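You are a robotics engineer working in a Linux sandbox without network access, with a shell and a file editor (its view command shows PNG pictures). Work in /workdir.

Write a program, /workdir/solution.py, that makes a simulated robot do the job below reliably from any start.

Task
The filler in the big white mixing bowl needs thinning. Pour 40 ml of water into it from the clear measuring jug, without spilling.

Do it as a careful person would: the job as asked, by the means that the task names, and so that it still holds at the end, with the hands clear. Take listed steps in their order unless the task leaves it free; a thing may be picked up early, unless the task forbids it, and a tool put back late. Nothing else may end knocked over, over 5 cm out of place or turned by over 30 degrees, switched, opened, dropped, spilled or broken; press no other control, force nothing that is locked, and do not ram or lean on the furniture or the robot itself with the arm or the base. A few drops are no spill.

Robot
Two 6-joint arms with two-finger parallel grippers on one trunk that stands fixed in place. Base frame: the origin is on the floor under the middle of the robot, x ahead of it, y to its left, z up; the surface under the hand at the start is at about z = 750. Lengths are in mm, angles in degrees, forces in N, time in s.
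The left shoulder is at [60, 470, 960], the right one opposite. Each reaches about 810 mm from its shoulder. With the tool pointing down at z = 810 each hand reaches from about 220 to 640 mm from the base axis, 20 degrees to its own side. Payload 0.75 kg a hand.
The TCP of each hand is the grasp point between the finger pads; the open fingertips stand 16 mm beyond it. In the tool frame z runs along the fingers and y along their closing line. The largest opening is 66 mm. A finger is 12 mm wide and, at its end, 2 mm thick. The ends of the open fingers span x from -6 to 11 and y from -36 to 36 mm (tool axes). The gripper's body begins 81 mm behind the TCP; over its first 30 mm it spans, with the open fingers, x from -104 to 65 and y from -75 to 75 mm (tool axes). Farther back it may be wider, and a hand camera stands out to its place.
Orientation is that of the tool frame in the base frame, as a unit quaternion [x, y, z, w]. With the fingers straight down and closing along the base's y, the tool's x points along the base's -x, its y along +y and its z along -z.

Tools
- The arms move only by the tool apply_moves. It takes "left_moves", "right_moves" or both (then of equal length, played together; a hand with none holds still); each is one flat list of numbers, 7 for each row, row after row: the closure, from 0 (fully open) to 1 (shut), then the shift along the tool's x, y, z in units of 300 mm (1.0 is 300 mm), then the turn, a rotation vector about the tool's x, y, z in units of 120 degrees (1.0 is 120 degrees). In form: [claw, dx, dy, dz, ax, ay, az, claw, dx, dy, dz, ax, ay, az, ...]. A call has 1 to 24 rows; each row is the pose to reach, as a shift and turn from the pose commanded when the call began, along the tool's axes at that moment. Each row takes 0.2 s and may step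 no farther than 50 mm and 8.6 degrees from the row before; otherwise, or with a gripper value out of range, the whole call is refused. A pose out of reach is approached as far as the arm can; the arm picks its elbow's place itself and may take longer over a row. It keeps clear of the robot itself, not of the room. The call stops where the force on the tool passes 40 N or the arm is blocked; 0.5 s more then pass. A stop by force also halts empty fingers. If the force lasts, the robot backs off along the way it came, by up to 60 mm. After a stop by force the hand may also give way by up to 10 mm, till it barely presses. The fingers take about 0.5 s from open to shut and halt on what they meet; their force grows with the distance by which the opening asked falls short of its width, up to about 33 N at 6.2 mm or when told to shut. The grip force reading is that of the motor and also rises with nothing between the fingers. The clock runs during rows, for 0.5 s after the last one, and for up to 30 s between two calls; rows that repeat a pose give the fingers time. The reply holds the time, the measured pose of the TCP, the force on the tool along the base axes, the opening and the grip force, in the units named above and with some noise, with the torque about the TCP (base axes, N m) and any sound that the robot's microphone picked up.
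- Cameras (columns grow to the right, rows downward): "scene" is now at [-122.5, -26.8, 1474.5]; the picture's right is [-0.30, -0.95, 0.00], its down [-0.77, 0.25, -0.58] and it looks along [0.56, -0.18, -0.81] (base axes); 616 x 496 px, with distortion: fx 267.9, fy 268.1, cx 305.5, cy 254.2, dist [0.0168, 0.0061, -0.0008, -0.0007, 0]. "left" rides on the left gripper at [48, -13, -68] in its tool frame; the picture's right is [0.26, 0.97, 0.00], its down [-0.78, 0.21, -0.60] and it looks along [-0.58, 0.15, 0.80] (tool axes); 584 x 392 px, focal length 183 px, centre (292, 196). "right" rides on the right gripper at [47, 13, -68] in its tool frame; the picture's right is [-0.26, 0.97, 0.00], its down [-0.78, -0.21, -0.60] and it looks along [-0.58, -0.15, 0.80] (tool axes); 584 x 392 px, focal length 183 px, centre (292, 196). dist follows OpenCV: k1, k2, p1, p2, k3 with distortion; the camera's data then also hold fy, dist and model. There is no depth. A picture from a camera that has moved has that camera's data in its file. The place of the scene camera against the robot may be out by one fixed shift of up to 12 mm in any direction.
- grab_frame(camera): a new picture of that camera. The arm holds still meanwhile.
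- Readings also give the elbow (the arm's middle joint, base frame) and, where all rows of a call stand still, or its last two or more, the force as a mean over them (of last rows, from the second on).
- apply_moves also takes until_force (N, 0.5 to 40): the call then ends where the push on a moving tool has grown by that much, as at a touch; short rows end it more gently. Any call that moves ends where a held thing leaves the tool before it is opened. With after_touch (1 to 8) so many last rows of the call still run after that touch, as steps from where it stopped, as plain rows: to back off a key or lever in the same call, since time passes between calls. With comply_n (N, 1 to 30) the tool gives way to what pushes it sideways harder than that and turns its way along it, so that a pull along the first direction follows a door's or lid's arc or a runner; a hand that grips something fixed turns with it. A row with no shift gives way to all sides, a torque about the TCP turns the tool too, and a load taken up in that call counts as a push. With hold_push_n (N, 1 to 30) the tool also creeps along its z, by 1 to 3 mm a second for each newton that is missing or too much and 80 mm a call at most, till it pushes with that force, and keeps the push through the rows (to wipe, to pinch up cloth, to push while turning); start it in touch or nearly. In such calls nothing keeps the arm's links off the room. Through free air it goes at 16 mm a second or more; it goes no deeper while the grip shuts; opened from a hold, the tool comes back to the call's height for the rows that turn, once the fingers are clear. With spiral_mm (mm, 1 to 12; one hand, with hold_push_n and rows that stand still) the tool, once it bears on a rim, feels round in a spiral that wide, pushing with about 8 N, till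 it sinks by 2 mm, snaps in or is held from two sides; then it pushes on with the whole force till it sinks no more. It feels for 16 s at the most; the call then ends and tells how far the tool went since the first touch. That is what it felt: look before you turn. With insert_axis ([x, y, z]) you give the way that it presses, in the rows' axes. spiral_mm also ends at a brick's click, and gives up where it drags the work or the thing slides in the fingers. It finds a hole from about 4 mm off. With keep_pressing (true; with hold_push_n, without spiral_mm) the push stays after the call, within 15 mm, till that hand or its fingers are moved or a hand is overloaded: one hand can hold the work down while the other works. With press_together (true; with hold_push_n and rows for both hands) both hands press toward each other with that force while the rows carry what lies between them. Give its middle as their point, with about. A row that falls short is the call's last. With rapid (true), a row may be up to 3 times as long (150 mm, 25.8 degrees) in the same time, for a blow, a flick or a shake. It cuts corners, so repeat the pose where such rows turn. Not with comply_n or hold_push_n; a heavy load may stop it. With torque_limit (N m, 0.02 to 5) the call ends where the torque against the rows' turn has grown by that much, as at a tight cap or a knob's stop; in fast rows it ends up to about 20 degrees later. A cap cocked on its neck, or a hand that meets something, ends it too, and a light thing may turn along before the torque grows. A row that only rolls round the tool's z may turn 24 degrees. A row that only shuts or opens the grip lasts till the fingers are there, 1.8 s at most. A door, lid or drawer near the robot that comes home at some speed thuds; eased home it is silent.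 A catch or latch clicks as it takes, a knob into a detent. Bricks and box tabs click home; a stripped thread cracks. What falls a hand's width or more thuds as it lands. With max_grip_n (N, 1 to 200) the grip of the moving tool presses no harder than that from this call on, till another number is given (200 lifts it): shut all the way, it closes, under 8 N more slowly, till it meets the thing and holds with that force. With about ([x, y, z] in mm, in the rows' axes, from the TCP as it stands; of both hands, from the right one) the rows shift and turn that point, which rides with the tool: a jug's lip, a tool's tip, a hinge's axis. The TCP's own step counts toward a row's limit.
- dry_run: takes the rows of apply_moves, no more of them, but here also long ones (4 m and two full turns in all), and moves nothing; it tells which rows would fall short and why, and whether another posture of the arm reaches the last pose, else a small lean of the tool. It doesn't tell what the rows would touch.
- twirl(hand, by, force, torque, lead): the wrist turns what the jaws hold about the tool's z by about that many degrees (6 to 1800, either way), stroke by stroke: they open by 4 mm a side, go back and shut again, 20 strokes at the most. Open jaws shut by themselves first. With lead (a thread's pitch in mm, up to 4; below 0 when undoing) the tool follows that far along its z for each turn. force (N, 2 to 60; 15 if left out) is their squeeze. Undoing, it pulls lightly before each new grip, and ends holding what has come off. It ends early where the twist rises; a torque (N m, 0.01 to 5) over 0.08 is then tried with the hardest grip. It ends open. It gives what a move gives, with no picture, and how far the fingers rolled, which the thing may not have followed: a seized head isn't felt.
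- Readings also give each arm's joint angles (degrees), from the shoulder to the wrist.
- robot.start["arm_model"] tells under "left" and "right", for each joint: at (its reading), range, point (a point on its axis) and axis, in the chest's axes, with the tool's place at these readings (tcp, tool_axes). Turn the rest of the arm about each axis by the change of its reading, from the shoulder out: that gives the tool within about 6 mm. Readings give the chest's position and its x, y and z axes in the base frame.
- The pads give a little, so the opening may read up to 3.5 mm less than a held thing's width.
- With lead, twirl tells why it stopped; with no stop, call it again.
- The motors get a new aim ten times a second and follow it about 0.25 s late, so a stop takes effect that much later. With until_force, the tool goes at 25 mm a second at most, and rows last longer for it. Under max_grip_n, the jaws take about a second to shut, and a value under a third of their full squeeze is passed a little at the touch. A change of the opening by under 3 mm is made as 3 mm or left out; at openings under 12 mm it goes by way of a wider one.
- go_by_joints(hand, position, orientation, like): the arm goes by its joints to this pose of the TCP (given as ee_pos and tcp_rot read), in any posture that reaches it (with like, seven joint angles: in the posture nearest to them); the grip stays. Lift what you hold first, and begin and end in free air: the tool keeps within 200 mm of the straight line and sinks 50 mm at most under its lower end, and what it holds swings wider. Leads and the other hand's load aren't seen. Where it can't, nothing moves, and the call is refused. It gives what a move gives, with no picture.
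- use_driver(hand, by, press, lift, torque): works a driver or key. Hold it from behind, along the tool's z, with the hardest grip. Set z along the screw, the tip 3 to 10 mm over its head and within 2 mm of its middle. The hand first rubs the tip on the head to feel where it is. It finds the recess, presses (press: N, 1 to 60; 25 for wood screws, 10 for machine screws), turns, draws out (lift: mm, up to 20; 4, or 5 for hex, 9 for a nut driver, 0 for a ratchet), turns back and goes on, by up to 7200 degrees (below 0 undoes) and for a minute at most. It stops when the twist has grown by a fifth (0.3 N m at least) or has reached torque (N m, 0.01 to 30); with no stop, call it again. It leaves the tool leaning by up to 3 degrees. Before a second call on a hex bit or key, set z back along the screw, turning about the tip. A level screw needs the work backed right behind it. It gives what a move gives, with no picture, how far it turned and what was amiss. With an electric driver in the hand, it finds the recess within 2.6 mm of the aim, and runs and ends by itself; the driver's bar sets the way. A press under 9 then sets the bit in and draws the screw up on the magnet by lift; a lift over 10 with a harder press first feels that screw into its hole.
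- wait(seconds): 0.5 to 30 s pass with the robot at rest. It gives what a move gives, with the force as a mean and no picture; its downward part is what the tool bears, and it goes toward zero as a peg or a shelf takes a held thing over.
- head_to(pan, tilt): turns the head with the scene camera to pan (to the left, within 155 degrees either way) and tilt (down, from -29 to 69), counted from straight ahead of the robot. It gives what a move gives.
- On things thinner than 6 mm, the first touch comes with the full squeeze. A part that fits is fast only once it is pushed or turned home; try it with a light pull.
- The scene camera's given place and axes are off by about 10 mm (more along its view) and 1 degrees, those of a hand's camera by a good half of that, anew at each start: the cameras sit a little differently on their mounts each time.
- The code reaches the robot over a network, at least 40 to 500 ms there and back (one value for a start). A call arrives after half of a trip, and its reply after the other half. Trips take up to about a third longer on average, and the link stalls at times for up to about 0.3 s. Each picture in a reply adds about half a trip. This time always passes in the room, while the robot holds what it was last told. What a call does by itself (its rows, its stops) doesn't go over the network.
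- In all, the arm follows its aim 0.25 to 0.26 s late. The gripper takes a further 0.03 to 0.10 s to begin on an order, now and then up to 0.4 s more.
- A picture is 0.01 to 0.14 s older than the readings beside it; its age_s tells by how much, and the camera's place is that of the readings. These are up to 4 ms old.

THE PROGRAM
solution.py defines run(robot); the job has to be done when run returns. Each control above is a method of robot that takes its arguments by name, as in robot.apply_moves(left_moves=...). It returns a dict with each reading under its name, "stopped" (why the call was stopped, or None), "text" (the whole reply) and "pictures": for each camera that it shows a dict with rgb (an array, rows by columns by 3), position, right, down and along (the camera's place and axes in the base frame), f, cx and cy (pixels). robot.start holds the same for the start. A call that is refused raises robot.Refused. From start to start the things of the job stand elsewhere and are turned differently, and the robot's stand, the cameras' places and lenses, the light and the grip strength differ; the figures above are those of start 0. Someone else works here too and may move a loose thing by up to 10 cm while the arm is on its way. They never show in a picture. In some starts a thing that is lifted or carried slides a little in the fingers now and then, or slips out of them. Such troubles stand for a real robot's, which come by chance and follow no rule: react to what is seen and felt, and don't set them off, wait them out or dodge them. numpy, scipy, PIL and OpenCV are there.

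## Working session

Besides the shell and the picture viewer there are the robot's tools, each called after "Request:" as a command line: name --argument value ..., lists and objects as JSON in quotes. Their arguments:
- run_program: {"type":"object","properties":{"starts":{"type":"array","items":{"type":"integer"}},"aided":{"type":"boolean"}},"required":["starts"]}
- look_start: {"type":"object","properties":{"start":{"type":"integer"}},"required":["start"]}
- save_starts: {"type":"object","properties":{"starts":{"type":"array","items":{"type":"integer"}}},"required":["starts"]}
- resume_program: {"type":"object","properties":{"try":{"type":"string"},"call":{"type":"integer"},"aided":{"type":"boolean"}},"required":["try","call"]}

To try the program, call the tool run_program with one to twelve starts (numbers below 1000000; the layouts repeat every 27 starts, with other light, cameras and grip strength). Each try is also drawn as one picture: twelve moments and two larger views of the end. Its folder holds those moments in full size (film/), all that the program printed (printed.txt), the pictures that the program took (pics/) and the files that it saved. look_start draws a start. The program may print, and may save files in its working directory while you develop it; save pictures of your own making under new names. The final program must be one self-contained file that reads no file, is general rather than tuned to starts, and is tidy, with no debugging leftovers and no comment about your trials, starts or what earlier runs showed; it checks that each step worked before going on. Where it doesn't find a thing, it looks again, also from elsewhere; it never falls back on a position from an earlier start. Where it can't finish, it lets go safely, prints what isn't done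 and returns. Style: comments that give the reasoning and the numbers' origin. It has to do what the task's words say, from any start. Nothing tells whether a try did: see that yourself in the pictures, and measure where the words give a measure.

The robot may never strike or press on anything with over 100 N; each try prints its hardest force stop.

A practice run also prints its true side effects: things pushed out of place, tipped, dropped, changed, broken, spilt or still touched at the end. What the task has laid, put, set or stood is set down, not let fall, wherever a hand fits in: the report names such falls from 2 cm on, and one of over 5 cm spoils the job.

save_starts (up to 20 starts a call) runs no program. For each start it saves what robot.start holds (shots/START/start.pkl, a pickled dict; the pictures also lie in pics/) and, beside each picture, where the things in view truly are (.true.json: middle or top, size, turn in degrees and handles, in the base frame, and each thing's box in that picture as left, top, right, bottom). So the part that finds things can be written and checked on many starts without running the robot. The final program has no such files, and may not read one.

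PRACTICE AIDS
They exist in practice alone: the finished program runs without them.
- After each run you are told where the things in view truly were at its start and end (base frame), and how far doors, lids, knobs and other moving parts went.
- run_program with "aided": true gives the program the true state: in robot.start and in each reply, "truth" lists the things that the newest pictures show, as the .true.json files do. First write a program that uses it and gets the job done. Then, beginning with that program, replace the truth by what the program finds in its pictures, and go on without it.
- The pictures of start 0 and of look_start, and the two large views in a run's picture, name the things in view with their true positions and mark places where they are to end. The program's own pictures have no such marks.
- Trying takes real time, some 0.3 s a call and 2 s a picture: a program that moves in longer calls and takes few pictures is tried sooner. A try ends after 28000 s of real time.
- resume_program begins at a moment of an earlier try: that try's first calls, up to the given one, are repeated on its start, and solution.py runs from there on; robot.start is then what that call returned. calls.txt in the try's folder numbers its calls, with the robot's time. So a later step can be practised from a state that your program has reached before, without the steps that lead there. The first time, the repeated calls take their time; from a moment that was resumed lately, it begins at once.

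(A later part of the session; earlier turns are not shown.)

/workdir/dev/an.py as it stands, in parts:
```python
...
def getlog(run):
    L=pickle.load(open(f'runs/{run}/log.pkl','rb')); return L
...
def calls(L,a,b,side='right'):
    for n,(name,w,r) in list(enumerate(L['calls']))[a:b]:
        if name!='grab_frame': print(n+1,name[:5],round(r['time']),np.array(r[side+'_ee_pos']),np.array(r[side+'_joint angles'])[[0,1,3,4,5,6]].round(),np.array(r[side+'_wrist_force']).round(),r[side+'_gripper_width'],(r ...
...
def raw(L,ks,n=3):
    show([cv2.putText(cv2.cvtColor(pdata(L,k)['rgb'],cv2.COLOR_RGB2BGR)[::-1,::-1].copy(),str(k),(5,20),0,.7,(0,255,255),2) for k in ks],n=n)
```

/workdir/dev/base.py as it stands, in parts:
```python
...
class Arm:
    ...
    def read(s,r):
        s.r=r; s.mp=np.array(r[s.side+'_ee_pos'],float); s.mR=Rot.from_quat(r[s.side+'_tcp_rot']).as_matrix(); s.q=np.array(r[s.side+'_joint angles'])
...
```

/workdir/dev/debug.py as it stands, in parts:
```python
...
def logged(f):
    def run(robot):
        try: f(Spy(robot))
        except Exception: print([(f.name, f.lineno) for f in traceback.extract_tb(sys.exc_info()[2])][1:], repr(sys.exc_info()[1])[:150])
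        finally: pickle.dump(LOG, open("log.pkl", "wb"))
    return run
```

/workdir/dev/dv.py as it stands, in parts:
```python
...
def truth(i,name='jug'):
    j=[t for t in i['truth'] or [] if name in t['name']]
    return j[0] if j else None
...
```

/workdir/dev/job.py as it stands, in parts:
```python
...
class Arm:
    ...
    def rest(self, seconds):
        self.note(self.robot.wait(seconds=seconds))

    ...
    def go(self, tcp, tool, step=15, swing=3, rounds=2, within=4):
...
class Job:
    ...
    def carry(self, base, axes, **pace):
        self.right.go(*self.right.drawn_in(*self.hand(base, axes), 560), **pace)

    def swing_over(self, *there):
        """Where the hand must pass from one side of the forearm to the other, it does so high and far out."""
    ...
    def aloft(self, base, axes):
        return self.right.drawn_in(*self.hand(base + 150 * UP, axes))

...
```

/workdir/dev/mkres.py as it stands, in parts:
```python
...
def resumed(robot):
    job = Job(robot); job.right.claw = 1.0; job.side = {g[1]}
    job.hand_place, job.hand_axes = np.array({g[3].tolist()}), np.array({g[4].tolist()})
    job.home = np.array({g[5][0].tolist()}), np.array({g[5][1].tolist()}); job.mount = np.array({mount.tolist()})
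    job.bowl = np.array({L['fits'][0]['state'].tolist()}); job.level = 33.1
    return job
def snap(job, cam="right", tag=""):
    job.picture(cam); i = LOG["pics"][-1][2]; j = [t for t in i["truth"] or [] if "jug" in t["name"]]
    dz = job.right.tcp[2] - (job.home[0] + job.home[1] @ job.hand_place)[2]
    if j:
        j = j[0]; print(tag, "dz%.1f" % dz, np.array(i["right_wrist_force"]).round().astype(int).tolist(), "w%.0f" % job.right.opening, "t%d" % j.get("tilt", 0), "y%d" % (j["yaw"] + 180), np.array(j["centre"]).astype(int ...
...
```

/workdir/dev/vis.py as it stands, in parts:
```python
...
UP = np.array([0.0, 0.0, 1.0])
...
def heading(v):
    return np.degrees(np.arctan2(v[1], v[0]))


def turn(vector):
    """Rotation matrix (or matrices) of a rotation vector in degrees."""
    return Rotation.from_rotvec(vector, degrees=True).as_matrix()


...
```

```bash
cd /workdir; cat dev/an.py dev/tip.py dev/r1.py dev/mkres.py dev/mock.py dev/paths.py; ls runs runs/019* | head -80
```

```text
exec(open('dev/dv.py').read())
exec(open('dev/job.py').read())
np.set_printoptions(precision=1)
def getlog(run):
    L=pickle.load(open(f'runs/{run}/log.pkl','rb')); return L
def pdata(L,k):
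    d=dict(L['pics'][k][1]); d['rgb']=cv2.imdecode(d['rgb'],-1); return d
def fitpic(L,f):
    pic=Picture(pdata(L,f['pic']),gap=3 if L['pics'][f['pic']][0]=='scene' else 5); pic.eye,pic.axes=f['eye'],f['cam']
    m=object.__new__(globals()[f['kind']]); vars(m).update(f['model']); m.picture=pic; return pic,m
def vol(h): return np.pi*((47.84+10.03*h/145)**3-(47.84+10.03*3.67/145)**3)/(3*10.03/145)/1000
def inhand(L):
    for k,(c,d,i) in enumerate(L['pics']):
        j=truth(i)
        if j and i['right_gripper_width']<20:
            P,R=tool(i); print(k,c[0],round(i['time']),(R.T@(np.array(j['centre'])-P)).round(),j.get('tilt'),j['yaw'],j['foot_top_z'][0],i['right_gripper_width'],end=' | ' if k%2 else '\n')
    print()
def fits(L,where=None):
    for n,f in enumerate(L['fits']):
        if where and f['where'] not in where: continue
        print(n,f['pic'],f['where'],L['pics'][f['pic']][0][0],f['kind'],(f['state']-f['model']['expected']),f['state'][6:].round(2).tolist() if f['kind']=='Jug' else '',round(f['merit']))
def calls(L,a,b,side='right'):
    for n,(name,w,r) in list(enumerate(L['calls']))[a:b]:
        if name!='grab_frame': print(n+1,name[:5],round(r['time']),np.array(r[side+'_ee_pos']),np.array(r[side+'_joint angles'])[[0,1,3,4,5,6]].round(),np.array(r[side+'_wrist_force']).round(),r[side+'_gripper_width'],(r['stopped'] or '')[:50])
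def overlay(L,ns,n=4,size=440,**k):
    show([draw(*fitpic(L,L['fits'][i]),L['fits'][i]['state'],size=size,text=str(i),flip=L['pics'][L['fits'][i]['pic']][0]!='scene',**k) for i in ns],n=n)
def raw(L,ks,n=3):
    show([cv2.putText(cv2.cvtColor(pdata(L,k)['rgb'],cv2.COLOR_RGB2BGR)[::-1,::-1].copy(),str(k),(5,20),0,.7,(0,255,255),2) for k in ks],n=n)
exec(open('dev/an.py').read())
R0,K,FL=47.84,10.03/145,3.67
def held(front,tilt):
    z=np.linspace(FL,145,150); r=R0+K*z
    c=np.clip(((z-front[...,None])/np.tan(np.radians(tilt))[...,None]+R0+K*front[...,None])/r,-1,1)
    return (r*r*(np.arccos(c)-c*np.sqrt(1-c*c))).mean(-1)*(145-FL)/1000
from scipy.interpolate import RectBivariateSpline
_t=np.arange(30,80,2.); _v=np.arange(60,400,20.); _f=np.arange(20,260,2.)
FRONT=RectBivariateSpline(_t,_v,[np.interp(_v,held(_f,np.full(len(_f),t)),_f) for t in _t])
def waterline(states,u,chord):
    t=np.tan(np.radians(states[:,7:8])); front=FRONT.ev(states[:,7],states[:,6])[:,None]
    level=front-t*(R0+K*front); rf=R0+K*FL
    edge=np.arccos(np.clip((FL-level)/(t*rf),-.99,.99))
    a=u*edge; z=(level+t*R0*np.cos(a))/(1-t*K*np.cos(a)); r=R0+K*z-INSET
    x=np.where(chord,rf*np.cos(edge),r*np.cos(a)); y=np.where(chord,u*rf*np.sin(edge),r*np.sin(a)); z=np.where(chord,FL,z)
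    c,s=np.cos(np.radians(states[:,8:9])),np.sin(np.radians(states[:,8:9]))
    return np.stack([c*x-s*y,s*x+c*y,z],-1)
INSET=0.6
class Tipped(Jug):
    def __init__(s,picture,base,axes,V,tilt,spread,looks,water,roll=0):
        Jug.__init__(s,picture,base,axes,V,spread,looks); s.expected[7]=tilt; s.expected[8]=roll; s.water=water
        lever=np.zeros((9,3)); lever[:3]=np.cross(np.eye(3),s.expected[:3]-(base+axes@BAR)).T*np.radians(1); lever[3:6]=np.eye(3)
        s.lever=lever
    def outline(s,picture,state):
        o=Jug.outline(s,picture,np.r_[state[:6],30,0,0])
        front=FRONT.ev(state[7],state[6]); t=np.tan(np.radians(state[7]))
        dry=(o.points[:,2]>front-t*(R0+K*front-o.points[:,0])+3)
        for k in ('points','runs','cues','parts','weights'): setattr(o,k,getattr(o,k)[dry])
        for part,cue,w in s.water:
            u={'wet1':np.linspace(0.3,1,25),'wet0':np.linspace(-.3,.3,21),'wet2':np.linspace(1,-1,17)}[part]
            o.add(part,np.c_[u,0*u,0*u],cue,w)
        return o
    def place(s,states,outline,points):
        wet=np.char.startswith(outline.parts,'wet')
        local=np.repeat(points[None],len(states),0)
        local[:,wet]=waterline(states,points[wet,0],outline.parts[wet]=='wet2')
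        return (local-PIVOT)@(turn(states[:,3:6])@s.axes).transpose(0,2,1)+states[:,None,:3]
VS={('017_start1'):[256,252,250],'017_start17':[237.9,210.7,180.1,138.9,118.3]}
def cases():
    out=[]
    for run,ks in (('017_start1',[(12,256),(13,256),(21,252),(22,252),(30,250),(31,250)]),('017_start17',[(12,238),(13,238),(21,211),(22,211),(30,180),(31,180),(40,139),(49,118)]),
                   ('018_start4',[(11,191),(24,157),(36,139)]),('018_start21',[(11,195)]),('018_start35',[(11,196),(25,195),(37,195)])):
        L=getlog(run); mount=[f for f in L['fits'] if f['kind']=='Fingers'][0]['state']
        for k,V in ks:
            g=[a for c,p,a in L['notes'] if a[0]=='grip' and p<=k][-1]; i=L['pics'][k][2]; P,R=tool(i)
            axes=R@g[4].T; base=P-axes@g[3]
            out.append(dict(name=f'{run[-7:]}:{k}',data=pdata(L,k),mount=mount,base=base,axes=axes,V=V,true=truth(i)['tilt'],read=lean(axes),tool=R))
    return out
LOOKS=[("side","dark",1),("side","line",.5),("handle","dark",.7),("handle","line",.7),("ticks","red",1),("figures","red",1),("base","dark",.3),("rim2","line",.3)]
WATER=[("wet0","line",1),("wet0","blue",.7),("wet1","line",1),("wet1","blue",.7),("wet2","line",.7)]
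def model(c,pic):
    m=Tipped(pic,c['base'],c['axes'],c['V'],c['read']+2,[3,3,3,.1,.1,.1,4,3,5],LOOKS,WATER)
    z=c['tool'][:,2]; m.prior[:3,:3]+=np.outer(z,z)*10**2; m.prior+=4**2*m.lever@m.lever.T
    return m
if __name__=='__main__':
    rng=np.random.default_rng(0); ims=[]
    for c in cases():
        pic=calibrated(c['data'],c['mount']); m=model(c,pic); t0=time.time(); f=Fit(pic,m,rng,tries=3)
        print(c['name'],'read %.1f true %d fit %.1f'%(c['read'],c['true'],f.state[7]),(f.state-m.expected),round(f.merit),round(time.time()-t0,1))
        ims.append(draw(pic,m,f.state,size=480,box=(150,180,180),text=c['name']))
    show(ims[::2][:12],n=4)
exec(open('dev/an.py').read())
def report(run,where=('overview','take','gauge')):
    L=getlog(run); print('==',run,[(a[0],)+tuple(np.round(x,1).tolist() for x in a[1:3]) for c,p,a in L['notes'] if a[0] in('stand','level')]); out=''; last=None
    for n,f in enumerate(L['fits']):
        if f['kind']!='Jug' or f['where'] not in where: continue
        if f['where']=='overview' and len(f['model']['looks'])==6: continue
        i=L['pics'][f['pic']][2]; m=object.__new__(Jug); vars(m).update(f['model']); b,a=m.pose(f['state'])
        if f['where']!=last: out+=f"\n {f['where'][:4]} t{i['time']:.0f}"; last=f['where']
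        if truth(i):
            B,A=jtruth(i); e=(b-B).round().astype(int); y=(heading(a[:,0])-heading(A[:,0])+180)%360-180
            out+=f" #{n} {e[0]},{e[1]},{e[2]} {y:.0f}° h{f['state'][6]:.1f} m{f['merit']:.0f} |"
        else: out+=f" #{n} ? m{f['merit']:.0f} |"
    print(out[1:])
if __name__=='__main__':
    for r in sys.argv[1:]: report(r)
exec(open('dev/an.py').read())
run,call=sys.argv[1],int(sys.argv[2])
L=getlog(run); g=[a for c,p,a in L['notes'] if a[0]=='grip' and c<=call][-1]; mount=[f for f in L['fits'] if f['kind']=='Fingers'][0]['state']
open('dev/res.py','w').write(f'''
def resumed(robot):
    job = Job(robot); job.right.claw = 1.0; job.side = {g[1]}
    job.hand_place, job.hand_axes = np.array({g[3].tolist()}), np.array({g[4].tolist()})
    job.home = np.array({g[5][0].tolist()}), np.array({g[5][1].tolist()}); job.mount = np.array({mount.tolist()})
    job.bowl = np.array({L['fits'][0]['state'].tolist()}); job.level = 33.1
    return job
def snap(job, cam="right", tag=""):
    job.picture(cam); i = LOG["pics"][-1][2]; j = [t for t in i["truth"] or [] if "jug" in t["name"]]
    dz = job.right.tcp[2] - (job.home[0] + job.home[1] @ job.hand_place)[2]
    if j:
        j = j[0]; print(tag, "dz%.1f" % dz, np.array(i["right_wrist_force"]).round().astype(int).tolist(), "w%.0f" % job.right.opening, "t%d" % j.get("tilt", 0), "y%d" % (j["yaw"] + 180), np.array(j["centre"]).astype(int).tolist(), int(j["foot_top_z"][1] - j["foot_top_z"][0]))
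''')
import pickle,sys,os,numpy as np
from scipy.spatial.transform import Rotation as R
sys.path.insert(0,'/workdir'); import solution
L={t:p for t,p,r in pickle.load(open('runs/006_start1/log.pkl','rb'))}
class Robot:
    class Refused(Exception): pass
    def __init__(s):
        s.start=pickle.load(open('shots/1/start.pkl','rb')); s.r={k:v for k,v in s.start.items() if k!='pictures'}
    def apply_moves(s,**k):
        for side in('left','right'):
            if side+'_moves' in k:
                rows=np.reshape(k[side+'_moves'],(-1,7)); d=np.diff(np.vstack([np.zeros(7),rows]),axis=0)
                assert len(rows)<=24 and np.linalg.norm(d[:,1:4],axis=1).max()*300<=50 and np.linalg.norm(d[:,4:],axis=1).max()*120<=8.6
                row=rows[-1]; Q=R.from_quat(s.r[side+'_tcp_rot']); s.r[side+'_ee_pos']=s.r[side+'_ee_pos']+Q.apply(row[1:4]*300); s.r[side+'_tcp_rot']=(Q*R.from_rotvec(row[4:]*120,degrees=True)).as_quat()
                s.r[side+'_gripper_width']=max(66*(1-row[0]),9.6); s.r['time']+=len(rows)*.2+.7
        return dict(s.r,stopped=None)
    def wait(s,seconds): s.r['time']+=seconds; return dict(s.r,stopped=None)
    def head_to(s,**k): return dict(s.r,stopped=None)
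    def grab_frame(s,camera):
        if camera=='scene': return {'pictures':{camera:L['scene']}}
        Q=R.from_quat(s.r[camera+'_tcp_rot']); p=dict(L['over']); p.update(position=s.r[camera+'_ee_pos']+Q.apply([47,13,-68]),right=Q.apply([-.26,.97,0]),down=Q.apply([-.78,-.21,-.6]),along=Q.apply([-.58,-.15,.8]))
        return {'pictures':{camera:p},'truth':[{'name':'jug','centre':[300,0,822],'tilt':50}]}
os.makedirs('/tmp/mock',exist_ok=True); r=Robot(); os.chdir('/tmp/mock'); solution.run(r); print('mock ok',r.r['time'])
import sys,json,glob,types,numpy as np
sys.path.insert(0,'/workdir'); import solution as S, pickle
from scipy.spatial.transform import Rotation as R
B={}; exec(open('dev/base.py').read(),B)
class Robot:
    def __init__(s,n):
        s.start=pickle.load(open(f'shots/{n}/start.pkl','rb')); s.r={k:v for k,v in s.start.items() if k!='pictures'}; s.tr={'left':[],'right':[]}; s.tag=''
    def apply_moves(s,**k):
        for side in('left','right'):
            if side+'_moves' in k:
                Q=R.from_quat(s.r[side+'_tcp_rot']); p=np.array(s.r[side+'_ee_pos'])
                rows=np.reshape(k[side+'_moves'],(-1,7)); d=np.diff(np.vstack([np.zeros(7),rows]),axis=0)
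                assert len(rows)<=24 and np.linalg.norm(d[:,1:4],axis=1).max()*300<=50 and np.linalg.norm(d[:,4:],axis=1).max()*120<=8.6,(np.linalg.norm(d[:,1:4],axis=1).max()*300,np.linalg.norm(d[:,4:],axis=1).max()*120)
                for row in rows:
                    P=p+Q.apply(row[1:4]*300); q=Q*R.from_rotvec(row[4:]*120,degrees=True); sol=B['ik'](side,P,q.as_matrix()); s.tr[side].append((s.tag,sol[0] if sol else np.full(6,np.nan),P,q.as_matrix()))
                s.r[side+'_ee_pos']=P; s.r[side+'_tcp_rot']=q.as_quat(); s.r[side+'_gripper_width']=max(66*(1-row[0]),8); s.r['time']+=len(rows)*.2+.75
        return dict(s.r,stopped=None)
    def wait(s,seconds): return dict(s.r,stopped=None)
class F:
    def __init__(s,pic,model,*a,**k): s.model=model; s.state=model.expected; s.merit=99
S.Fit=F; S.Job.spot_bowl=lambda job,*a:types.SimpleNamespace(state=job.bowl,merit=99); S.Job.picture=lambda s,c: types.SimpleNamespace(eye=np.zeros(3)); S.true_tilt=lambda: job.tilt()
for n in range(27):
    T={}
    for f in glob.glob(f'shots/{n}/pics/*.true.json'):
        d=json.load(open(f)); d=d if isinstance(d,list) else d.get('things',d)
        for t in d: T[t['name']]=t
    j=T['measuring jug']; base=np.array(j['centre'])-11.5*S.level_dir(j['yaw']); base[2]=750
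    r=Robot(n); job=S.Job(r); job.bowl=np.r_[T['plastic mixing bowl']['centre'][:2],831]; a=job.right
    job.left.park(); a.park(); job.hover(base,200); job.place,job.spout=base,j['yaw']+180; job.room=types.SimpleNamespace(project=lambda p:p[:,:2]*0,channels={"table":np.zeros((9,9),np.float32)}); place,spout=job.plan_stand(); r.tag='turn'
    job.take(); side=job.side; a.go(*job.aloft(*job.home),step=20,rounds=0); job.put_down(place,spout); job.hover(place,spout-110); job.place,job.spout=place,spout; t1=r.r['time']
    r.tag='gauge'; job.gauge(); r.tag='pour'; job.take(); S.dip(job,4); job.put_down(place,spout); job.hover(place,spout-110)
    out=''
    for sd,tag in (('right','turn'),('left','gauge'),('right','pour')):
        q=np.array([t[1] for t in r.tr[sd] if t[0]==tag]); out+=f' {tag} {q[:,2].min():.0f}<j4<{q[:,2].max():.0f} j5<{np.abs(q[:,3]).max():.0f} {q[:,4].min():.0f}<j6<{q[:,4].max():.0f} j7<{np.abs(q[:,5]).max():.0f}'
    P,Q=job.pour_pose(65); ax=Q@job.hand_axes.T; lip=P-ax@job.hand_place+ax@S.LIP
    pts=np.array([[x,y,z] for x in(-6,11) for y in(-8,8) for z in(16,0)]+[[x,y,z] for x in(-30,30) for y in(-35,35) for z in(-50,)]+[[x,y,-81] for x in(-104,0,65) for y in(-75,0,75)])
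    W=np.vstack([t[2]+pts@t[3].T for t in r.tr['left'] if t[0]=='gauge'])-place; clear=np.hypot(np.hypot(W[:,0],W[:,1])-S.radius(W[:,2].clip(0,145)),(W[:,2]-145).clip(0)).min()
    print(n,side,job.side,place[:2].round(),spout,'clr',round(clear),round(np.linalg.norm((lip-job.bowl)[:2])),out,round(t1),round(r.r['time']-t1))
runs:
003_start0
004_start0
004_start12
005_start0
006_start1
006_start11
006_start14
006_start15
006_start18
006_start2
006_start21
006_start23
006_start25
006_start26
006_start4
006_start7
007_start0
008_start0
009_start0
010_start0
011_start1
011_start2
012_start1
012_start2
013_start1
013_start2
014_start1
014_start2
015_start1
015_start13
015_start2
015_start22
015_start5
015_start8
016_start1
016_start13
016_start2
016_start8
017_start1
017_start17
017_start2
017_start5
018_start13
018_start21
018_start35
018_start4
019_start110
019_start112
019_start115
019_start116
019_start119
019_start121
019_start122
019_start123
019_start125
019_start127
019_start129
019_start134
020_start119
021_start119
022_start119

runs/019_start110:
calls.txt
film
film.png
log.pkl
pics
printed.txt
solution.py

runs/019_start112:
calls.txt
film
film.png
log.pkl
pics
printed.txt
solution.py
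```

```bash
cd /workdir; cat dev/dv.py dev/y1.py; sed -n 1,40p runs/019_start119/calls.txt | cut -c1-150; cat > /tmp/a.py <<'E'
exec(open('dev/an.py').read())
L=getlog('019_start119'); calls(L,8,34)
E
python /tmp/a.py
```

```text
import pickle,sys,time,json,glob
exec(open('dev/vis.py').read())
np.set_printoptions(precision=2, suppress=True, linewidth=170)
from scipy.optimize import least_squares
def load(run): return {t:(p,r) for t,p,r in pickle.load(open(f'runs/{run}/log.pkl','rb'))}
S6=[f'006_start{s}' for s in (1,2,4,7,11,14,15,18,21,23,25,26)]
def tool(i,side='right'): return np.array(i[side+'_ee_pos'],float),Rotation.from_quat(i[side+'_tcp_rot']).as_matrix()
def show(ims,name='dev/m.png',n=3):
    ims=list(ims)
    while len(ims)%n: ims.append(np.zeros_like(ims[0]))
    cv2.imwrite(name,np.vstack([np.hstack(ims[i:i+n]) for i in range(0,len(ims),n)]))
COL={'bright':(0,0,255),'finger':(0,255,255),'dark':(0,255,255),'line':(0,255,0),'blue':(255,0,255),'tint':(0,128,255),'red':(255,255,0)}
def draw(pic,model,state,size=480,box=None,flip=True,enh=False,text='',dots=True):
    o=model.outline(pic,state); uv,n=normals(pic,model,state,o); H,W=pic.rgb.shape[:2]
    if box is None:
        a=uv[(uv[:,0]>0)&(uv[:,0]<W)&(uv[:,1]>0)&(uv[:,1]<H)]
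        if len(a)<2: a=np.array([[0,0],[W,H]])
        c=(a.min(0)+a.max(0))/2; h=(a.max(0)-a.min(0)).max()/2+8
    else: c=np.array(box[:2]); h=box[2]
    s=size/(2*h)*(-1 if flip else 1); M=np.array([[s,0,size/2-s*c[0]],[0,s,size/2-s*c[1]]])
    im=cv2.warpAffine(cv2.cvtColor(pic.rgb,cv2.COLOR_RGB2BGR),M,(size,size),flags=cv2.INTER_CUBIC)
    if enh: im=np.clip(128+2.5*(im.astype(np.float32)-cv2.GaussianBlur(im,(0,0),25)),0,255).astype(np.uint8)
    for q,cue in zip(uv@M[:,:2].T+M[:,2],o.cues):
        if dots and np.abs(q).max()<5000: cv2.circle(im,(int(q[0]*16),int(q[1]*16)),20,COL[cue],-1,cv2.LINE_AA,4)
    cv2.putText(im,text,(4,16),0,0.55,(0,0,255),2)
    return im
def truth(i,name='jug'):
    j=[t for t in i['truth'] or [] if name in t['name']]
    return j[0] if j else None
def jaxes(spout,tilt=0): return turn(UP*spout)@turn([0,tilt,0])
def jtruth(i):
    j=truth(i); R=jaxes(j['yaw']+180); return np.array(j['centre'])-R@[-11.5,0,72.5],R
def mount(p,i,rng):
    pic=Picture(p); m=Fingers(pic,*tool(i),i['right_gripper_width'])
    return refine(pic,m,search(pic,m,m.expected,m.prior,rng,blurs=(8,8,6,6,4,4,3,3,2,2,1.3,1.3)),(3,2,1,1))[0]
def experiment(robot):
    job = resumed(robot); arm = job.right; snap(job)
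    def down(d, step=5, hold=1): arm.glide(wrist(arm.aim_tcp, arm.aim_tool) - d * UP, arm.aim_tool, step, 3, hold)
    down(30, 10); snap(job); down(15); snap(job)
    for k in range(14):
        down(4.9); snap(job)
run = logged(experiment)
1 3.1 s apply_moves
2 5.8 s apply_moves
3 7.2 s head_to
4 7.4 s grab_frame
5 12.7 s apply_moves
6 13.0 s grab_frame
7 17.9 s apply_moves
8 22.1 s apply_moves
9 22.4 s grab_frame
10 25.6 s apply_moves
11 26.8 s apply_moves
12 27.1 s grab_frame
13 29.1 s apply_moves
14 29.4 s grab_frame
15 31.3 s apply_moves
16 32.5 s apply_moves
17 32.8 s grab_frame
18 35.4 s apply_moves
19 37.1 s apply_moves
20 38.3 s apply_moves
21 39.5 s apply_moves
22 41.1 s apply_moves
23 43.3 s apply_moves
24 45.0 s apply_moves
25 47.4 s apply_moves
26 50.0 s apply_moves
27 52.2 s apply_moves
28 53.8 s apply_moves
29 55.6 s apply_moves
30 58.5 s apply_moves
31 58.9 s grab_frame
32 61.0 s apply_moves
33 68.2 s apply_moves
34 73.4 s apply_moves
35 78.8 s apply_moves
36 81.5 s grab_frame
37 88.6 s apply_moves
38 91.8 s apply_moves
39 92.2 s grab_frame
40 96.2 s apply_moves
10 apply 26 [284.1 -38.3 884.4] [  46.   22.  120.  106.   44. -141.] [-6. -9.  5.] 30.1 
11 apply 27 [284.2 -36.1 880.7] [  47.   23.  120.  107.   44. -142.] [ -6. -10.   6.] 30.1 
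13 apply 29 [288.6 -32.4 879.1] [  47.   24.  119.  106.   44. -141.] [-8. -7.  4.] 30.1 
15 apply 31 [290.8 -35.3 877.3] [  46.   24.  119.  105.   44. -140.] [-7. -5.  2.] 30.1 
16 apply 32 [290.9 -36.5 878.8] [  46.   24.  118.  104.   45. -139.] [-6. -4.  2.] 30.1 
18 apply 35 [288.6 -10.9 869.3] [  48.   28.  114.  106.   44. -140.] [ -6. -10.   5.] 30.1 
19 apply 37 [284.9  10.6 858.6] [  51.   31.  111.  108.   43. -140.] [ -6. -11.   6.] 29.9 
20 apply 38 [286.5  13.  858.1] [  51.   32.  110.  108.   42. -140.] [ -7. -12.   7.] 29.9 
21 apply 40 [287.   13.2 857.3] [  51.   32.  110.  108.   42. -140.] [-5. -9.  8.] 29.9 
22 apply 41 [287.5  13.4 857.1] [  51.   32.  110.  109.   42. -140.] [-4. -9.  7.] 8.6 
23 apply 43 [285.6  10.9 861.1] [  51.   30.  110.  104.   40. -133.] [  5.   4. -12.] 8.6 
24 apply 45 [288.1  13.7 880.2] [  51.   28.  110.  104.   40. -134.] [ 12.  11. -13.] 8.6 
25 apply 47 [288.9  15.9 996. ] [  52.   15.  104.   80.   39. -102.] [  0.   2. -13.] 8.5 
26 apply 50 [ 305.2  -62.  1017.6] [  37.   18.   96.   67.   75. -115.] [-14.  -9.  -4.] 8.5 
27 apply 52 [305.8 -62.  947.6] [  37.   24.  100.   70.   71. -127.] [0. 0. 3.] 8.6 
28 apply 54 [306.2 -61.5 933.4] [  37.   26.  100.   70.   71. -128.] [-1. -2.  1.] 8.6 
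29 apply 56 [306.1 -61.7 905.2] [  37.   30.  101.   72.   69. -132.] [1. 0. 2.] 8.6 
30 apply 58 [305.8 -61.6 862.2] [  37.   35.  102.   75.   68. -140.] [ 2.  2. -4.] 8.3 stopped in row 11 (right hand): the force on the t
32 apply 61 [306.  -62.2 861.9] [  37.   35.  102.   74.   68. -139.] [-0. -1. -3.] 30.2 
33 apply 68 [ 334.1 -106.4  882.8] [  30.   32.  102.   69.   73. -137.] [10.  7. -8.] 30.2 
34 apply 73 [ 347.9 -129.   959.6] [  26.   24.   99.   64.   81. -126.] [-1.  2. -9.] 30.2 
```

```bash
cd /workdir; python dev/mkres.py 019_start119 23; cat > dev/y2.py <<'E'
def experiment(robot):
    job = resumed(robot); arm = job.right; snap(job); snap(job, "scene")
    base, axes = job.home
    job.carry(base + 30 * UP, axes, step=6, rounds=0); snap(job, tag="a")
    job.carry(base + 45 * UP, axes, step=6, rounds=0); snap(job, tag="b")
    arm.go(*job.aloft(*job.home), step=20, rounds=0); snap(job, tag="c")
    axes = turn((35 - heading(axes[:, 0])) * UP) @ axes
    job.swing_over(*job.aloft(np.array([380., -10, base[2]]), axes)); snap(job, tag="d"); snap(job, "scene")
    arm.rest(3); snap(job, tag="e")
run = logged(experiment)
E
cat dev/vis.py dev/job.py dev/debug.py dev/res.py dev/y2.py > solution.py; cat > /tmp/a.py <<'E'
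exec(open('dev/an.py').read())
L=getlog('019_start119'); print([(c,p,a[0],a[1:3]) for c,p,a in L['notes']][:5])
E
python /tmp/a.py; cat runs/019_start119/printed.txt
```

```text
[(6, 2, 'stand', (array([387.3, -20.7, 750. ]), 35)), (24, 6, 'grip', (1, 8.6)), (31, 7, 'touch', (np.float64(5.100000000000023),)), (52, 15, 'level', (np.float64(223.1323254709193), np.float64(33.11233775628722))), (66, 18, 'grip', (1, 8.3))]
Traceback (most recent call last):
  File "/workdir/dev/mkres.py", line 3, in <module>
    L=getlog(run); g=[a for c,p,a in L['notes'] if a[0]=='grip' and c<=call][-1]; mount=[f for f in L['fits'] if f['kind']=='Fingers'][0]['state']
                     ~~~~~~~~~~~~~~~~~~~~~~~~~~~~~~~~~~~~~~~~~~~~~~~~~~~~~~~^^^^
IndexError: list index out of range
```

Request:
resume_program --try "019_start119" --call 22 --aided true

```text
start 119: the program ran to its end; ended at 57 s after 13 calls; force stops 0; side effects: spilled 9 ml or g; water jug is still touched; something was spilt; picture: runs/023_start119/film.png
truly, at the start (base frame, mm): measuring jug middle [369.0, 0.0, 822.0], turned -176.0 degrees; plastic mixing bowl middle [675.0, -94.0, 790.0], turned -90.0 degrees; tub lid middle [557.0, 133.0, 755.0], turned -90.0 degrees; plastic spoon middle [650.0, 109.0, 758.0], turned -72.0 degrees
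truly, at the end (base frame, mm): measuring jug middle [365.0, -13.0, 950.0], turned -146.0 degrees; plastic mixing bowl middle [675.0, -94.0, 791.0], turned -90.0 degrees; tub lid middle [557.0, 133.0, 755.0], turned -90.0 degrees
 dz-0.1 [-4, -9, 8] w9 t0 y0 [369, 7, 822] 145
 dz-0.1 [-4, -9, 8] w9 t0 y0 [369, 7, 822] 145
a dz5.0 [8, 7, -13] w9 t2 y1 [366, 6, 825] 153
b dz15.4 [4, 4, -14] w9 t7 y1 [363, 4, 830] 170
c dz118.1 [2, 2, -13] w9 t23 y6 [367, 10, 927] 204
d dz140.3 [-12, -6, -3] w10 t20 y34 [365, -13, 950] 197
 dz140.3 [-12, -6, -3] w10 t20 y34 [365, -13, 950] 197
e dz140.5 [-8, -5, -3] w10 t20 y34 [365, -13, 950] 197
```

View /workdir/runs/023_start119/film.png

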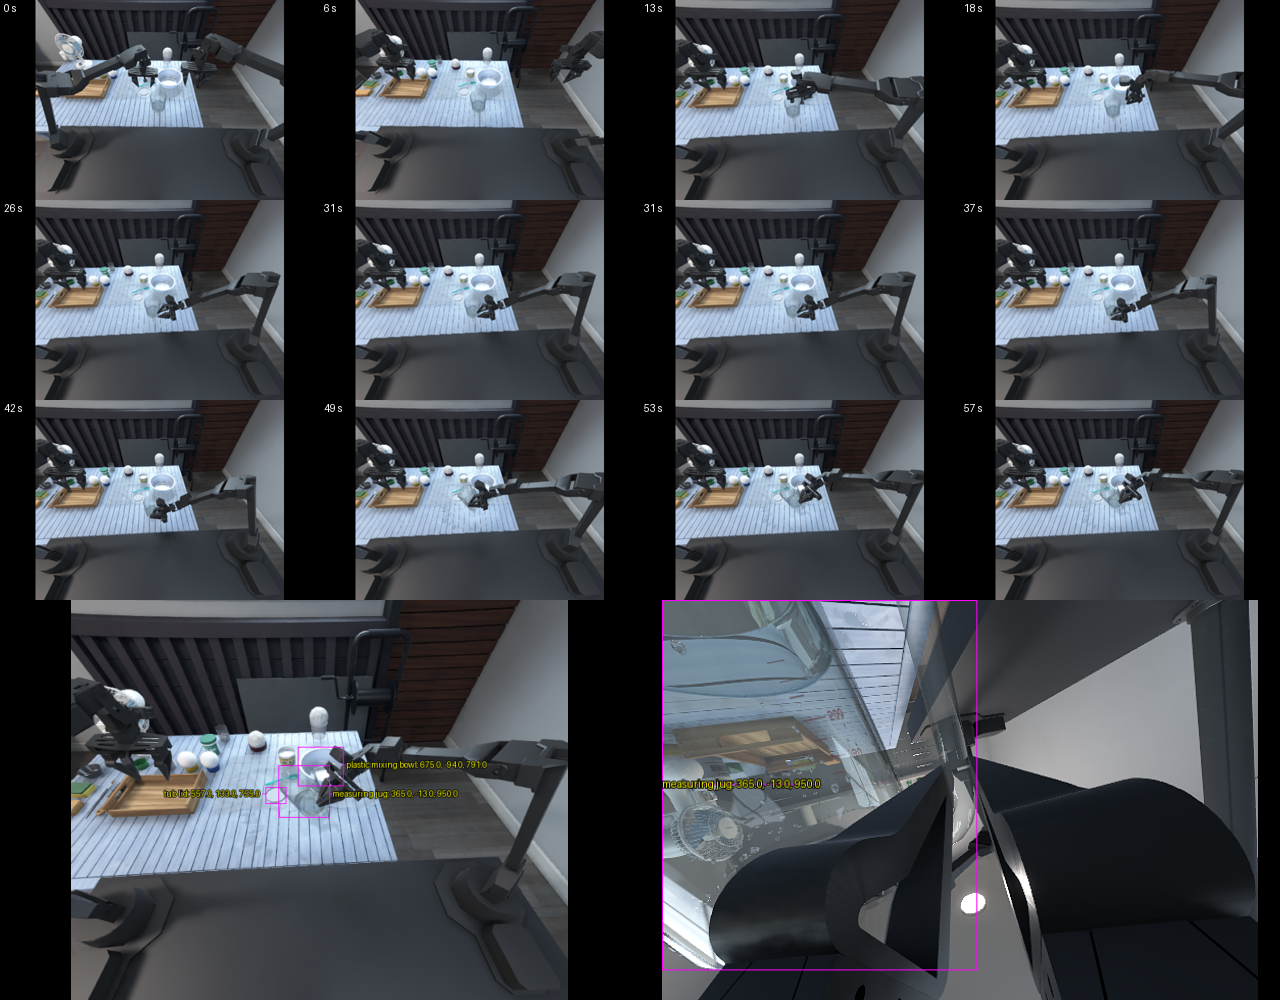

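```bash
cd /workdir; cat runs/023_start119/calls.txt | tail -16; ls runs/023_start119/film runs/023_start119/pics; cat > /tmp/a.py <<'E'
exec(open('dev/an.py').read())
L=getlog('023_start119'); calls(L,0,34); raw(L,[0,2,3,4,5,7])
for c,d,i in L['pics']: print(truth(i))
E
python /tmp/a.py
```

```text
20 38.3 s apply_moves
21 39.5 s apply_moves
22 41.1 s apply_moves
23 41.4 s grab_frame
24 41.8 s grab_frame
25 44.2 s apply_moves
26 44.5 s grab_frame
27 46.2 s apply_moves
28 46.5 s grab_frame
29 48.8 s apply_moves
30 49.1 s grab_frame
31 51.8 s apply_moves
32 52.1 s grab_frame
33 52.5 s grab_frame
34 56.5 s wait
35 56.8 s grab_frame
runs/023_start119/film:
00_0s.png
01_6s.png
02_13s.png
03_18s.png
04_26s.png
05_31s.png
06_31s.png
07_37s.png
08_42s.png
09_49s.png
10_53s.png
11_57s.png

runs/023_start119/pics:
030_right.json
030_right.png
031_scene.json
031_scene.png
033_right.json
033_right.png
035_right.json
035_right.png
038_right.json
038_right.png
040_right.json
040_right.png
041_scene.json
041_scene.png
043_right.json
043_right.png
3 apply 44 [285.8  10.9 862.1] [  51.   30.  110.  104.   40. -133.] [  8.   7. -13.] 8.6 
5 apply 46 [283.9   9.9 872.5] [  51.   28.  110.  101.   40. -129.] [  4.   4. -14.] 8.6 
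7 apply 49 [288.2  13.3 975.2] [  51.   17.  105.   80.   40. -102.] [  2.   2. -13.] 9.1 
9 apply 52 [296.6 -52.9 997.4] [  39.   21.   95.   67.   75. -110.] [-12.  -6.  -3.] 9.6 
12 wait 56 [297.4 -53.1 997.6] [  39.   21.   95.   67.   75. -110.] [-8. -5. -3.] 9.6 
{'name': 'measuring jug', 'centre': [369.0, 7.0, 822.0], 'size': [173.0, 120.0, 145.0], 'yaw': -180.0, 'tilt': 0, 'foot_top_z': [750.0, 895.0], 'handles': [[288.0, 7.0, 830.0]]}
{'name': 'measuring jug', 'centre': [369.0, 7.0, 822.0], 'size': [173.0, 120.0, 145.0], 'yaw': -180.0, 'tilt': 0, 'foot_top_z': [750.0, 895.0], 'handles': [[288.0, 7.0, 830.0]]}
{'name': 'measuring jug', 'centre': [366.0, 6.0, 825.0], 'size': [173.0, 120.0, 145.0], 'yaw': -179.0, 'tilt': 2, 'foot_top_z': [749.0, 902.0], 'handles': [[286.0, 4.0, 836.0]]}
{'name': 'measuring jug', 'centre': [363.0, 4.0, 830.0], 'size': [173.0, 120.0, 145.0], 'yaw': -179.0, 'tilt': 7, 'foot_top_z': [745.0, 915.0], 'handles': [[284.0, 3.0, 847.0]]}
{'name': 'measuring jug', 'centre': [367.0, 10.0, 927.0], 'size': [173.0, 120.0, 145.0], 'yaw': -174.0, 'tilt': 23, 'foot_top_z': [825.0, 1029.0], 'handles': [[289.0, 5.0, 947.0]]}
{'name': 'measuring jug', 'centre': [365.0, -13.0, 950.0], 'size': [173.0, 120.0, 145.0], 'yaw': -146.0, 'tilt': 20, 'foot_top_z': [852.0, 1049.0], 'handles': [[298.0, -56.0, 968.0]]}
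{'name': 'measuring jug', 'centre': [365.0, -13.0, 950.0], 'size': [173.0, 120.0, 145.0], 'yaw': -146.0, 'tilt': 20, 'foot_top_z': [852.0, 1049.0], 'handles': [[299.0, -55.0, 968.0]]}
{'name': 'measuring jug', 'centre': [365.0, -13.0, 950.0], 'size': [173.0, 120.0, 145.0], 'yaw': -146.0, 'tilt': 20, 'foot_top_z': [852.0, 1049.0], 'handles': [[299.0, -55.0, 968.0]]}
```

View /workdir/dev/m.png

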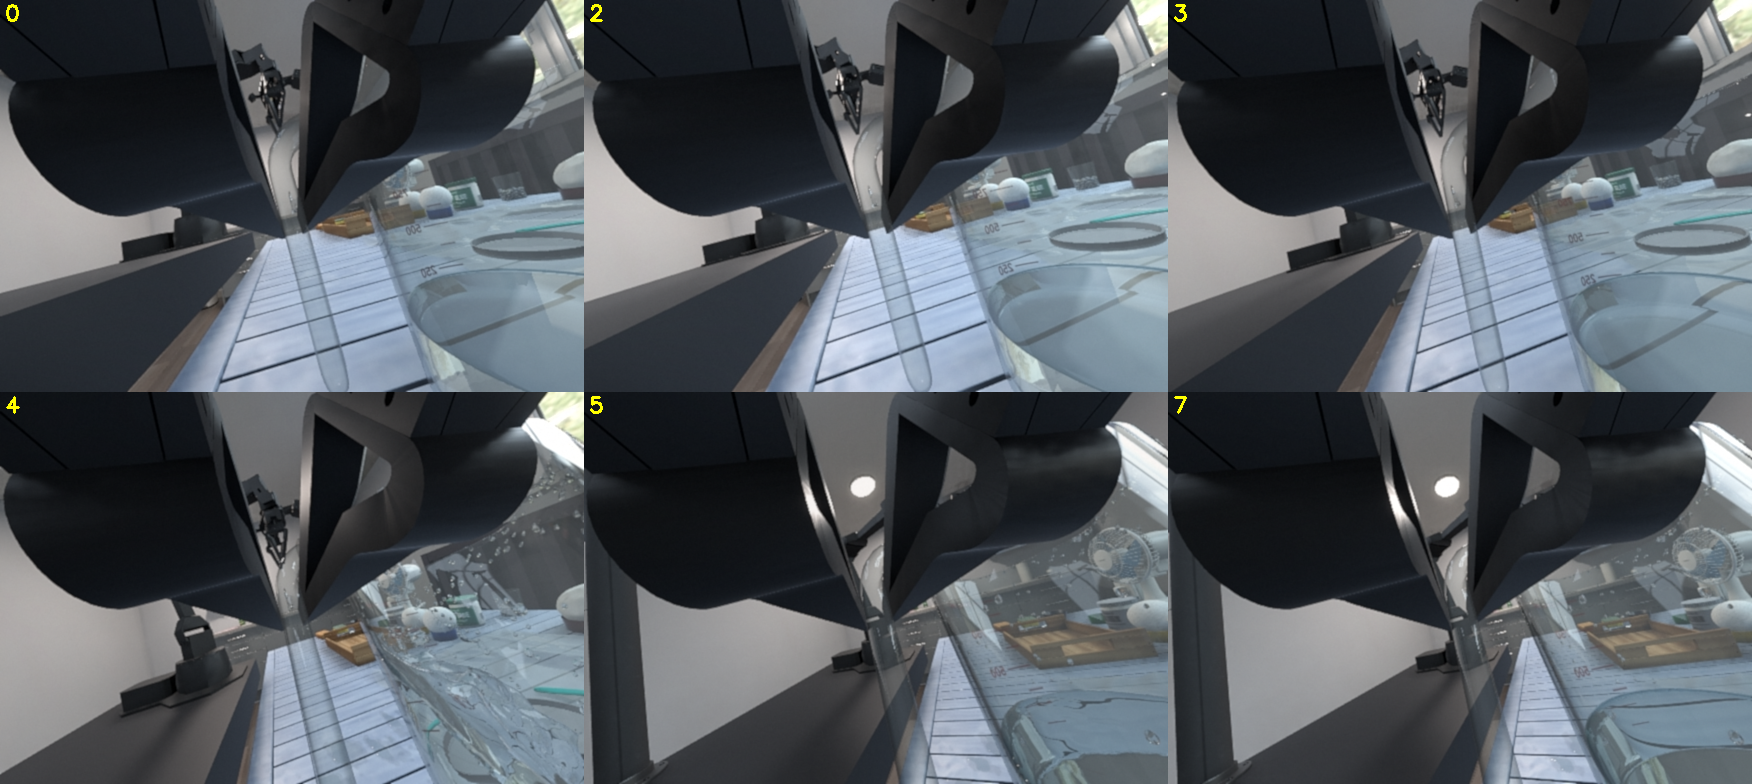

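```bash
cd /workdir; cat > dev/y2.py <<'E'
def experiment(robot):
    job = resumed(robot); arm = job.right; snap(job)
    base, axes = job.home
    for h in (30, 45, 60, 75, 90, 105, 120, 135, 150):
        job.carry(base + h * UP, axes, step=5, rounds=0); snap(job, tag="%.1f" % arm.time)
    arm.rest(2); snap(job, tag="e")
run = logged(experiment)
E
cat dev/vis.py dev/job.py dev/debug.py dev/res.py dev/y2.py > solution.py
```

```text
(no output)
```

Request:
resume_program --try "019_start119" --call 22 --aided true

```text
start 119: the program ran to its end; ended at 65 s after 21 calls; force stops 0; side effects: water jug is still touched; picture: runs/024_start119/film.png
truly, at the start (base frame, mm): measuring jug middle [369.0, 0.0, 822.0], turned -176.0 degrees; plastic mixing bowl middle [675.0, -94.0, 790.0], turned -90.0 degrees; tub lid middle [557.0, 133.0, 755.0], turned -90.0 degrees; plastic spoon middle [650.0, 109.0, 758.0], turned -72.0 degrees
truly, at the end (base frame, mm): measuring jug middle [368.0, 11.0, 936.0], turned -178.0 degrees; plastic mixing bowl middle [675.0, -94.0, 790.0], turned -90.0 degrees; tub lid middle [557.0, 133.0, 755.0], turned -90.0 degrees; plastic spoon middle [650.0, 109.0, 758.0], turned -72.0 degrees
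 dz-0.1 [-4, -9, 8] w9 t0 y0 [369, 7, 822] 145
43.9 dz5.3 [8, 8, -13] w9 t3 y1 [366, 6, 825] 153
46.1 dz14.7 [4, 4, -13] w9 t7 y1 [363, 4, 829] 169
48.4 dz27.4 [2, 0, -15] w9 t8 y1 [362, 4, 842] 170
50.6 dz42.2 [1, 2, -14] w8 t9 y2 [363, 5, 856] 177
52.8 dz57.0 [2, 0, -14] w8 t9 y2 [363, 6, 872] 176
55.0 dz71.3 [3, 1, -14] w8 t9 y2 [364, 7, 887] 176
57.2 dz87.5 [3, 3, -14] w8 t9 y2 [365, 8, 904] 175
59.5 dz101.9 [1, 2, -13] w8 t9 y2 [366, 9, 919] 175
61.7 dz116.0 [1, 4, -13] w8 t9 y2 [367, 10, 933] 175
e dz117.7 [2, 4, -12] w8 t8 y2 [367, 11, 935] 173
```

```bash
cd /workdir; cat > dev/y2.py <<'E'
def experiment(robot):
    job = resumed(robot); arm = job.right; snap(job)
    base, axes = job.home
    for h in (30, 45, 60, 75, 60):
        job.carry(base + h * UP, axes, step=5, rounds=0); snap(job, tag="%.1f" % arm.time)
    for k in range(2):
        arm.go(*job.aloft(*job.home), step=20, rounds=0); snap(job, tag="up %.1f" % arm.time)
        job.carry(base + 50 * UP, axes, step=10, rounds=0); snap(job, tag="%.1f" % arm.time)
run = logged(experiment)
E
cat dev/vis.py dev/job.py dev/debug.py dev/res.py dev/y2.py > solution.py
```

```text
(no output)
```

Request:
resume_program --try "019_start119" --call 22 --aided true

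```text
start 119: the program ran to its end; ended at 66 s after 19 calls; force stops 0; side effects: water jug is still touched; water jug does not stay where it was left; picture: runs/025_start119/film.png
truly, at the start (base frame, mm): measuring jug middle [369.0, 0.0, 822.0], turned -176.0 degrees; plastic mixing bowl middle [675.0, -94.0, 790.0], turned -90.0 degrees; tub lid middle [557.0, 133.0, 755.0], turned -90.0 degrees; plastic spoon middle [650.0, 109.0, 758.0], turned -72.0 degrees
truly, at the end (base frame, mm): measuring jug middle [368.0, 9.0, 859.0], turned -179.0 degrees; plastic mixing bowl middle [675.0, -94.0, 790.0], turned -90.0 degrees; tub lid middle [557.0, 133.0, 755.0], turned -90.0 degrees; plastic spoon middle [650.0, 109.0, 758.0], turned -72.0 degrees; plastic drop sheet middle [696.0, 38.0, 752.0], its own corners [[471.0, 388.0, 764.0], [482.0, -309.0, 756.0], [907.0, -302.0, 751.0], [859.0, 383.0, 757.0]], 100% lying open
 dz-0.1 [-4, -9, 8] w9 t0 y0 [369, 7, 822] 145
43.9 dz5.3 [8, 8, -13] w9 t3 y1 [366, 6, 825] 154
46.1 dz15.0 [5, 5, -13] w9 t7 y1 [363, 5, 830] 169
48.4 dz27.3 [1, 0, -15] w9 t8 y1 [362, 4, 842] 172
50.6 dz43.1 [3, 3, -13] w9 t8 y1 [363, 5, 858] 170
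52.8 dz47.8 [1, 2, 0] w9 t6 y1 [367, 9, 864] 165
up 55.2 dz116.1 [0, 3, -13] w9 t8 y1 [368, 11, 934] 170
58.9 dz42.8 [1, 0, 2] w9 t6 y1 [368, 9, 859] 164
up 61.5 dz116.2 [1, 1, -13] w9 t8 y1 [368, 10, 934] 171
65.1 dz43.5 [1, 2, 3] w9 t6 y1 [368, 9, 859] 164
```

```bash
cd /workdir; cat > dev/y2.py <<'E'
def experiment(robot):
    job = resumed(robot); arm = job.right; snap(job)
    base, axes = job.home
    job.carry(base + 30 * UP, axes, step=6, rounds=0); snap(job, tag="a")
    job.carry(base + 45 * UP, axes, step=6, rounds=0); snap(job, tag="b")
    arm.rest(4); snap(job, tag="b")
    arm.go(*job.aloft(*job.home), step=20, rounds=0); snap(job, tag="c")
    arm.rest(1); snap(job, tag="e")
run = logged(experiment)
E
cat dev/vis.py dev/job.py dev/debug.py dev/res.py dev/y2.py > solution.py
```

```text
(no output)
```

Request:
resume_program --try "019_start119" --call 22 --aided true

```text
start 119: the program ran to its end; ended at 56 s after 11 calls; force stops 0; side effects: water jug is still touched; picture: runs/026_start119/film.png
truly, at the start (base frame, mm): measuring jug middle [369.0, 0.0, 822.0], turned -176.0 degrees; plastic mixing bowl middle [675.0, -94.0, 790.0], turned -90.0 degrees; tub lid middle [557.0, 133.0, 755.0], turned -90.0 degrees; plastic spoon middle [650.0, 109.0, 758.0], turned -72.0 degrees
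truly, at the end (base frame, mm): measuring jug middle [367.0, 11.0, 931.0], turned -176.0 degrees; plastic mixing bowl middle [675.0, -94.0, 790.0], turned -90.0 degrees; tub lid middle [557.0, 133.0, 755.0], turned -90.0 degrees; plastic spoon middle [650.0, 109.0, 758.0], turned -72.0 degrees
 dz-0.1 [-4, -9, 8] w9 t0 y0 [369, 7, 822] 145
a dz5.2 [6, 5, -13] w9 t3 y1 [366, 6, 825] 154
b dz15.1 [4, 4, -13] w9 t7 y1 [363, 4, 830] 169
b dz16.7 [5, 4, -12] w9 t7 y1 [363, 5, 831] 170
c dz116.4 [1, 3, -13] w9 t16 y4 [366, 11, 930] 195
e dz117.5 [1, 4, -13] w9 t16 y4 [367, 11, 931] 194
```

```bash
cd /workdir; cat > /tmp/a.py <<'E'
exec(open('dev/an.py').read())
for r in ('019_start119','019_start110','019_start112','020_start119'):
    L=getlog(r); print(r)
    for c,p,a in L['notes']:
        if a[0]=='dip': print(a[1:4],np.array(a[4]).tolist().__repr__()[:0],a[5:8],np.round(a[8],1),a[9])
        if a[0]=='level': print(a)
    print([(k,c[0]) for k,(c,d,i) in enumerate(L['pics']) if c=='scene'],len(L['pics']))
L=getlog('019_start119'); raw(L,[18,20,22,25,26,27])
E
python /tmp/a.py
```

```text
019_start119
('level', np.float64(223.1323254709193), np.float64(33.11233775628722))
(5.5, np.float64(62.80936390229214), np.float64(5.534424255129835))  (18, 26, 30) [6.1 5.4 5.4 5.6 5.4 5.5 5.8 5.1 5.4 5.  4.8] 8.3
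('level', np.float64(193.34101007119153), np.float64(29.31908703330692))
(3, np.float64(64.39535077538326), np.float64(5.2932571825135195))  (42, 50, 54) [5.5 5.8 5.9 4.8 5.  5.3 5.4 4.6 5.1 4.6 5.3] 8.6
('level', np.float64(186.71244410230673), np.float64(28.469639864891683))
(2, np.float64(64.76032301422009), np.float64(5.552465963366432))  (66, 74, 78) [6.3 5.8 5.9 6.  5.2 5.4 5.2 4.5 5.4 5.2 5. ] 8.0
('level', np.float64(184.01600393143138), np.float64(28.123518369842248))
[(0, 's'), (23, 's'), (47, 's'), (71, 's')] 87
019_start110
('level', np.float64(220.34209666262586), np.float64(32.75874898131225))
(4.5, np.float64(62.95430283283151), np.float64(-0.1107795230819221))  (16, 26, 30) [-0.3 -0.1 -0.6  0.1  0.3  0.2 -0.5 -0.2 -0.3 -0.7 -0.6 -0.7 -0.9] 9.3
('level', np.float64(220.34209666262586), np.float64(32.75874898131225))
[(0, 's'), (21, 's')] 45
019_start112
('level', np.float64(191.73338590966753), np.float64(29.11325474701034))
(4, np.float64(64.48327719472839), np.float64(8.803018059023938))  (17, 24, 28) [8.8 8.7 8.6 8.8 8.9 9.  8.7 8.7 8.3 8.1] 8.2
('level', np.float64(191.73338590966753), np.float64(29.11325474701034))
[(0, 's'), (22, 's')] 41
020_start119
[(1, 's'), (3, 's'), (5, 's'), (7, 's')] 8
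```

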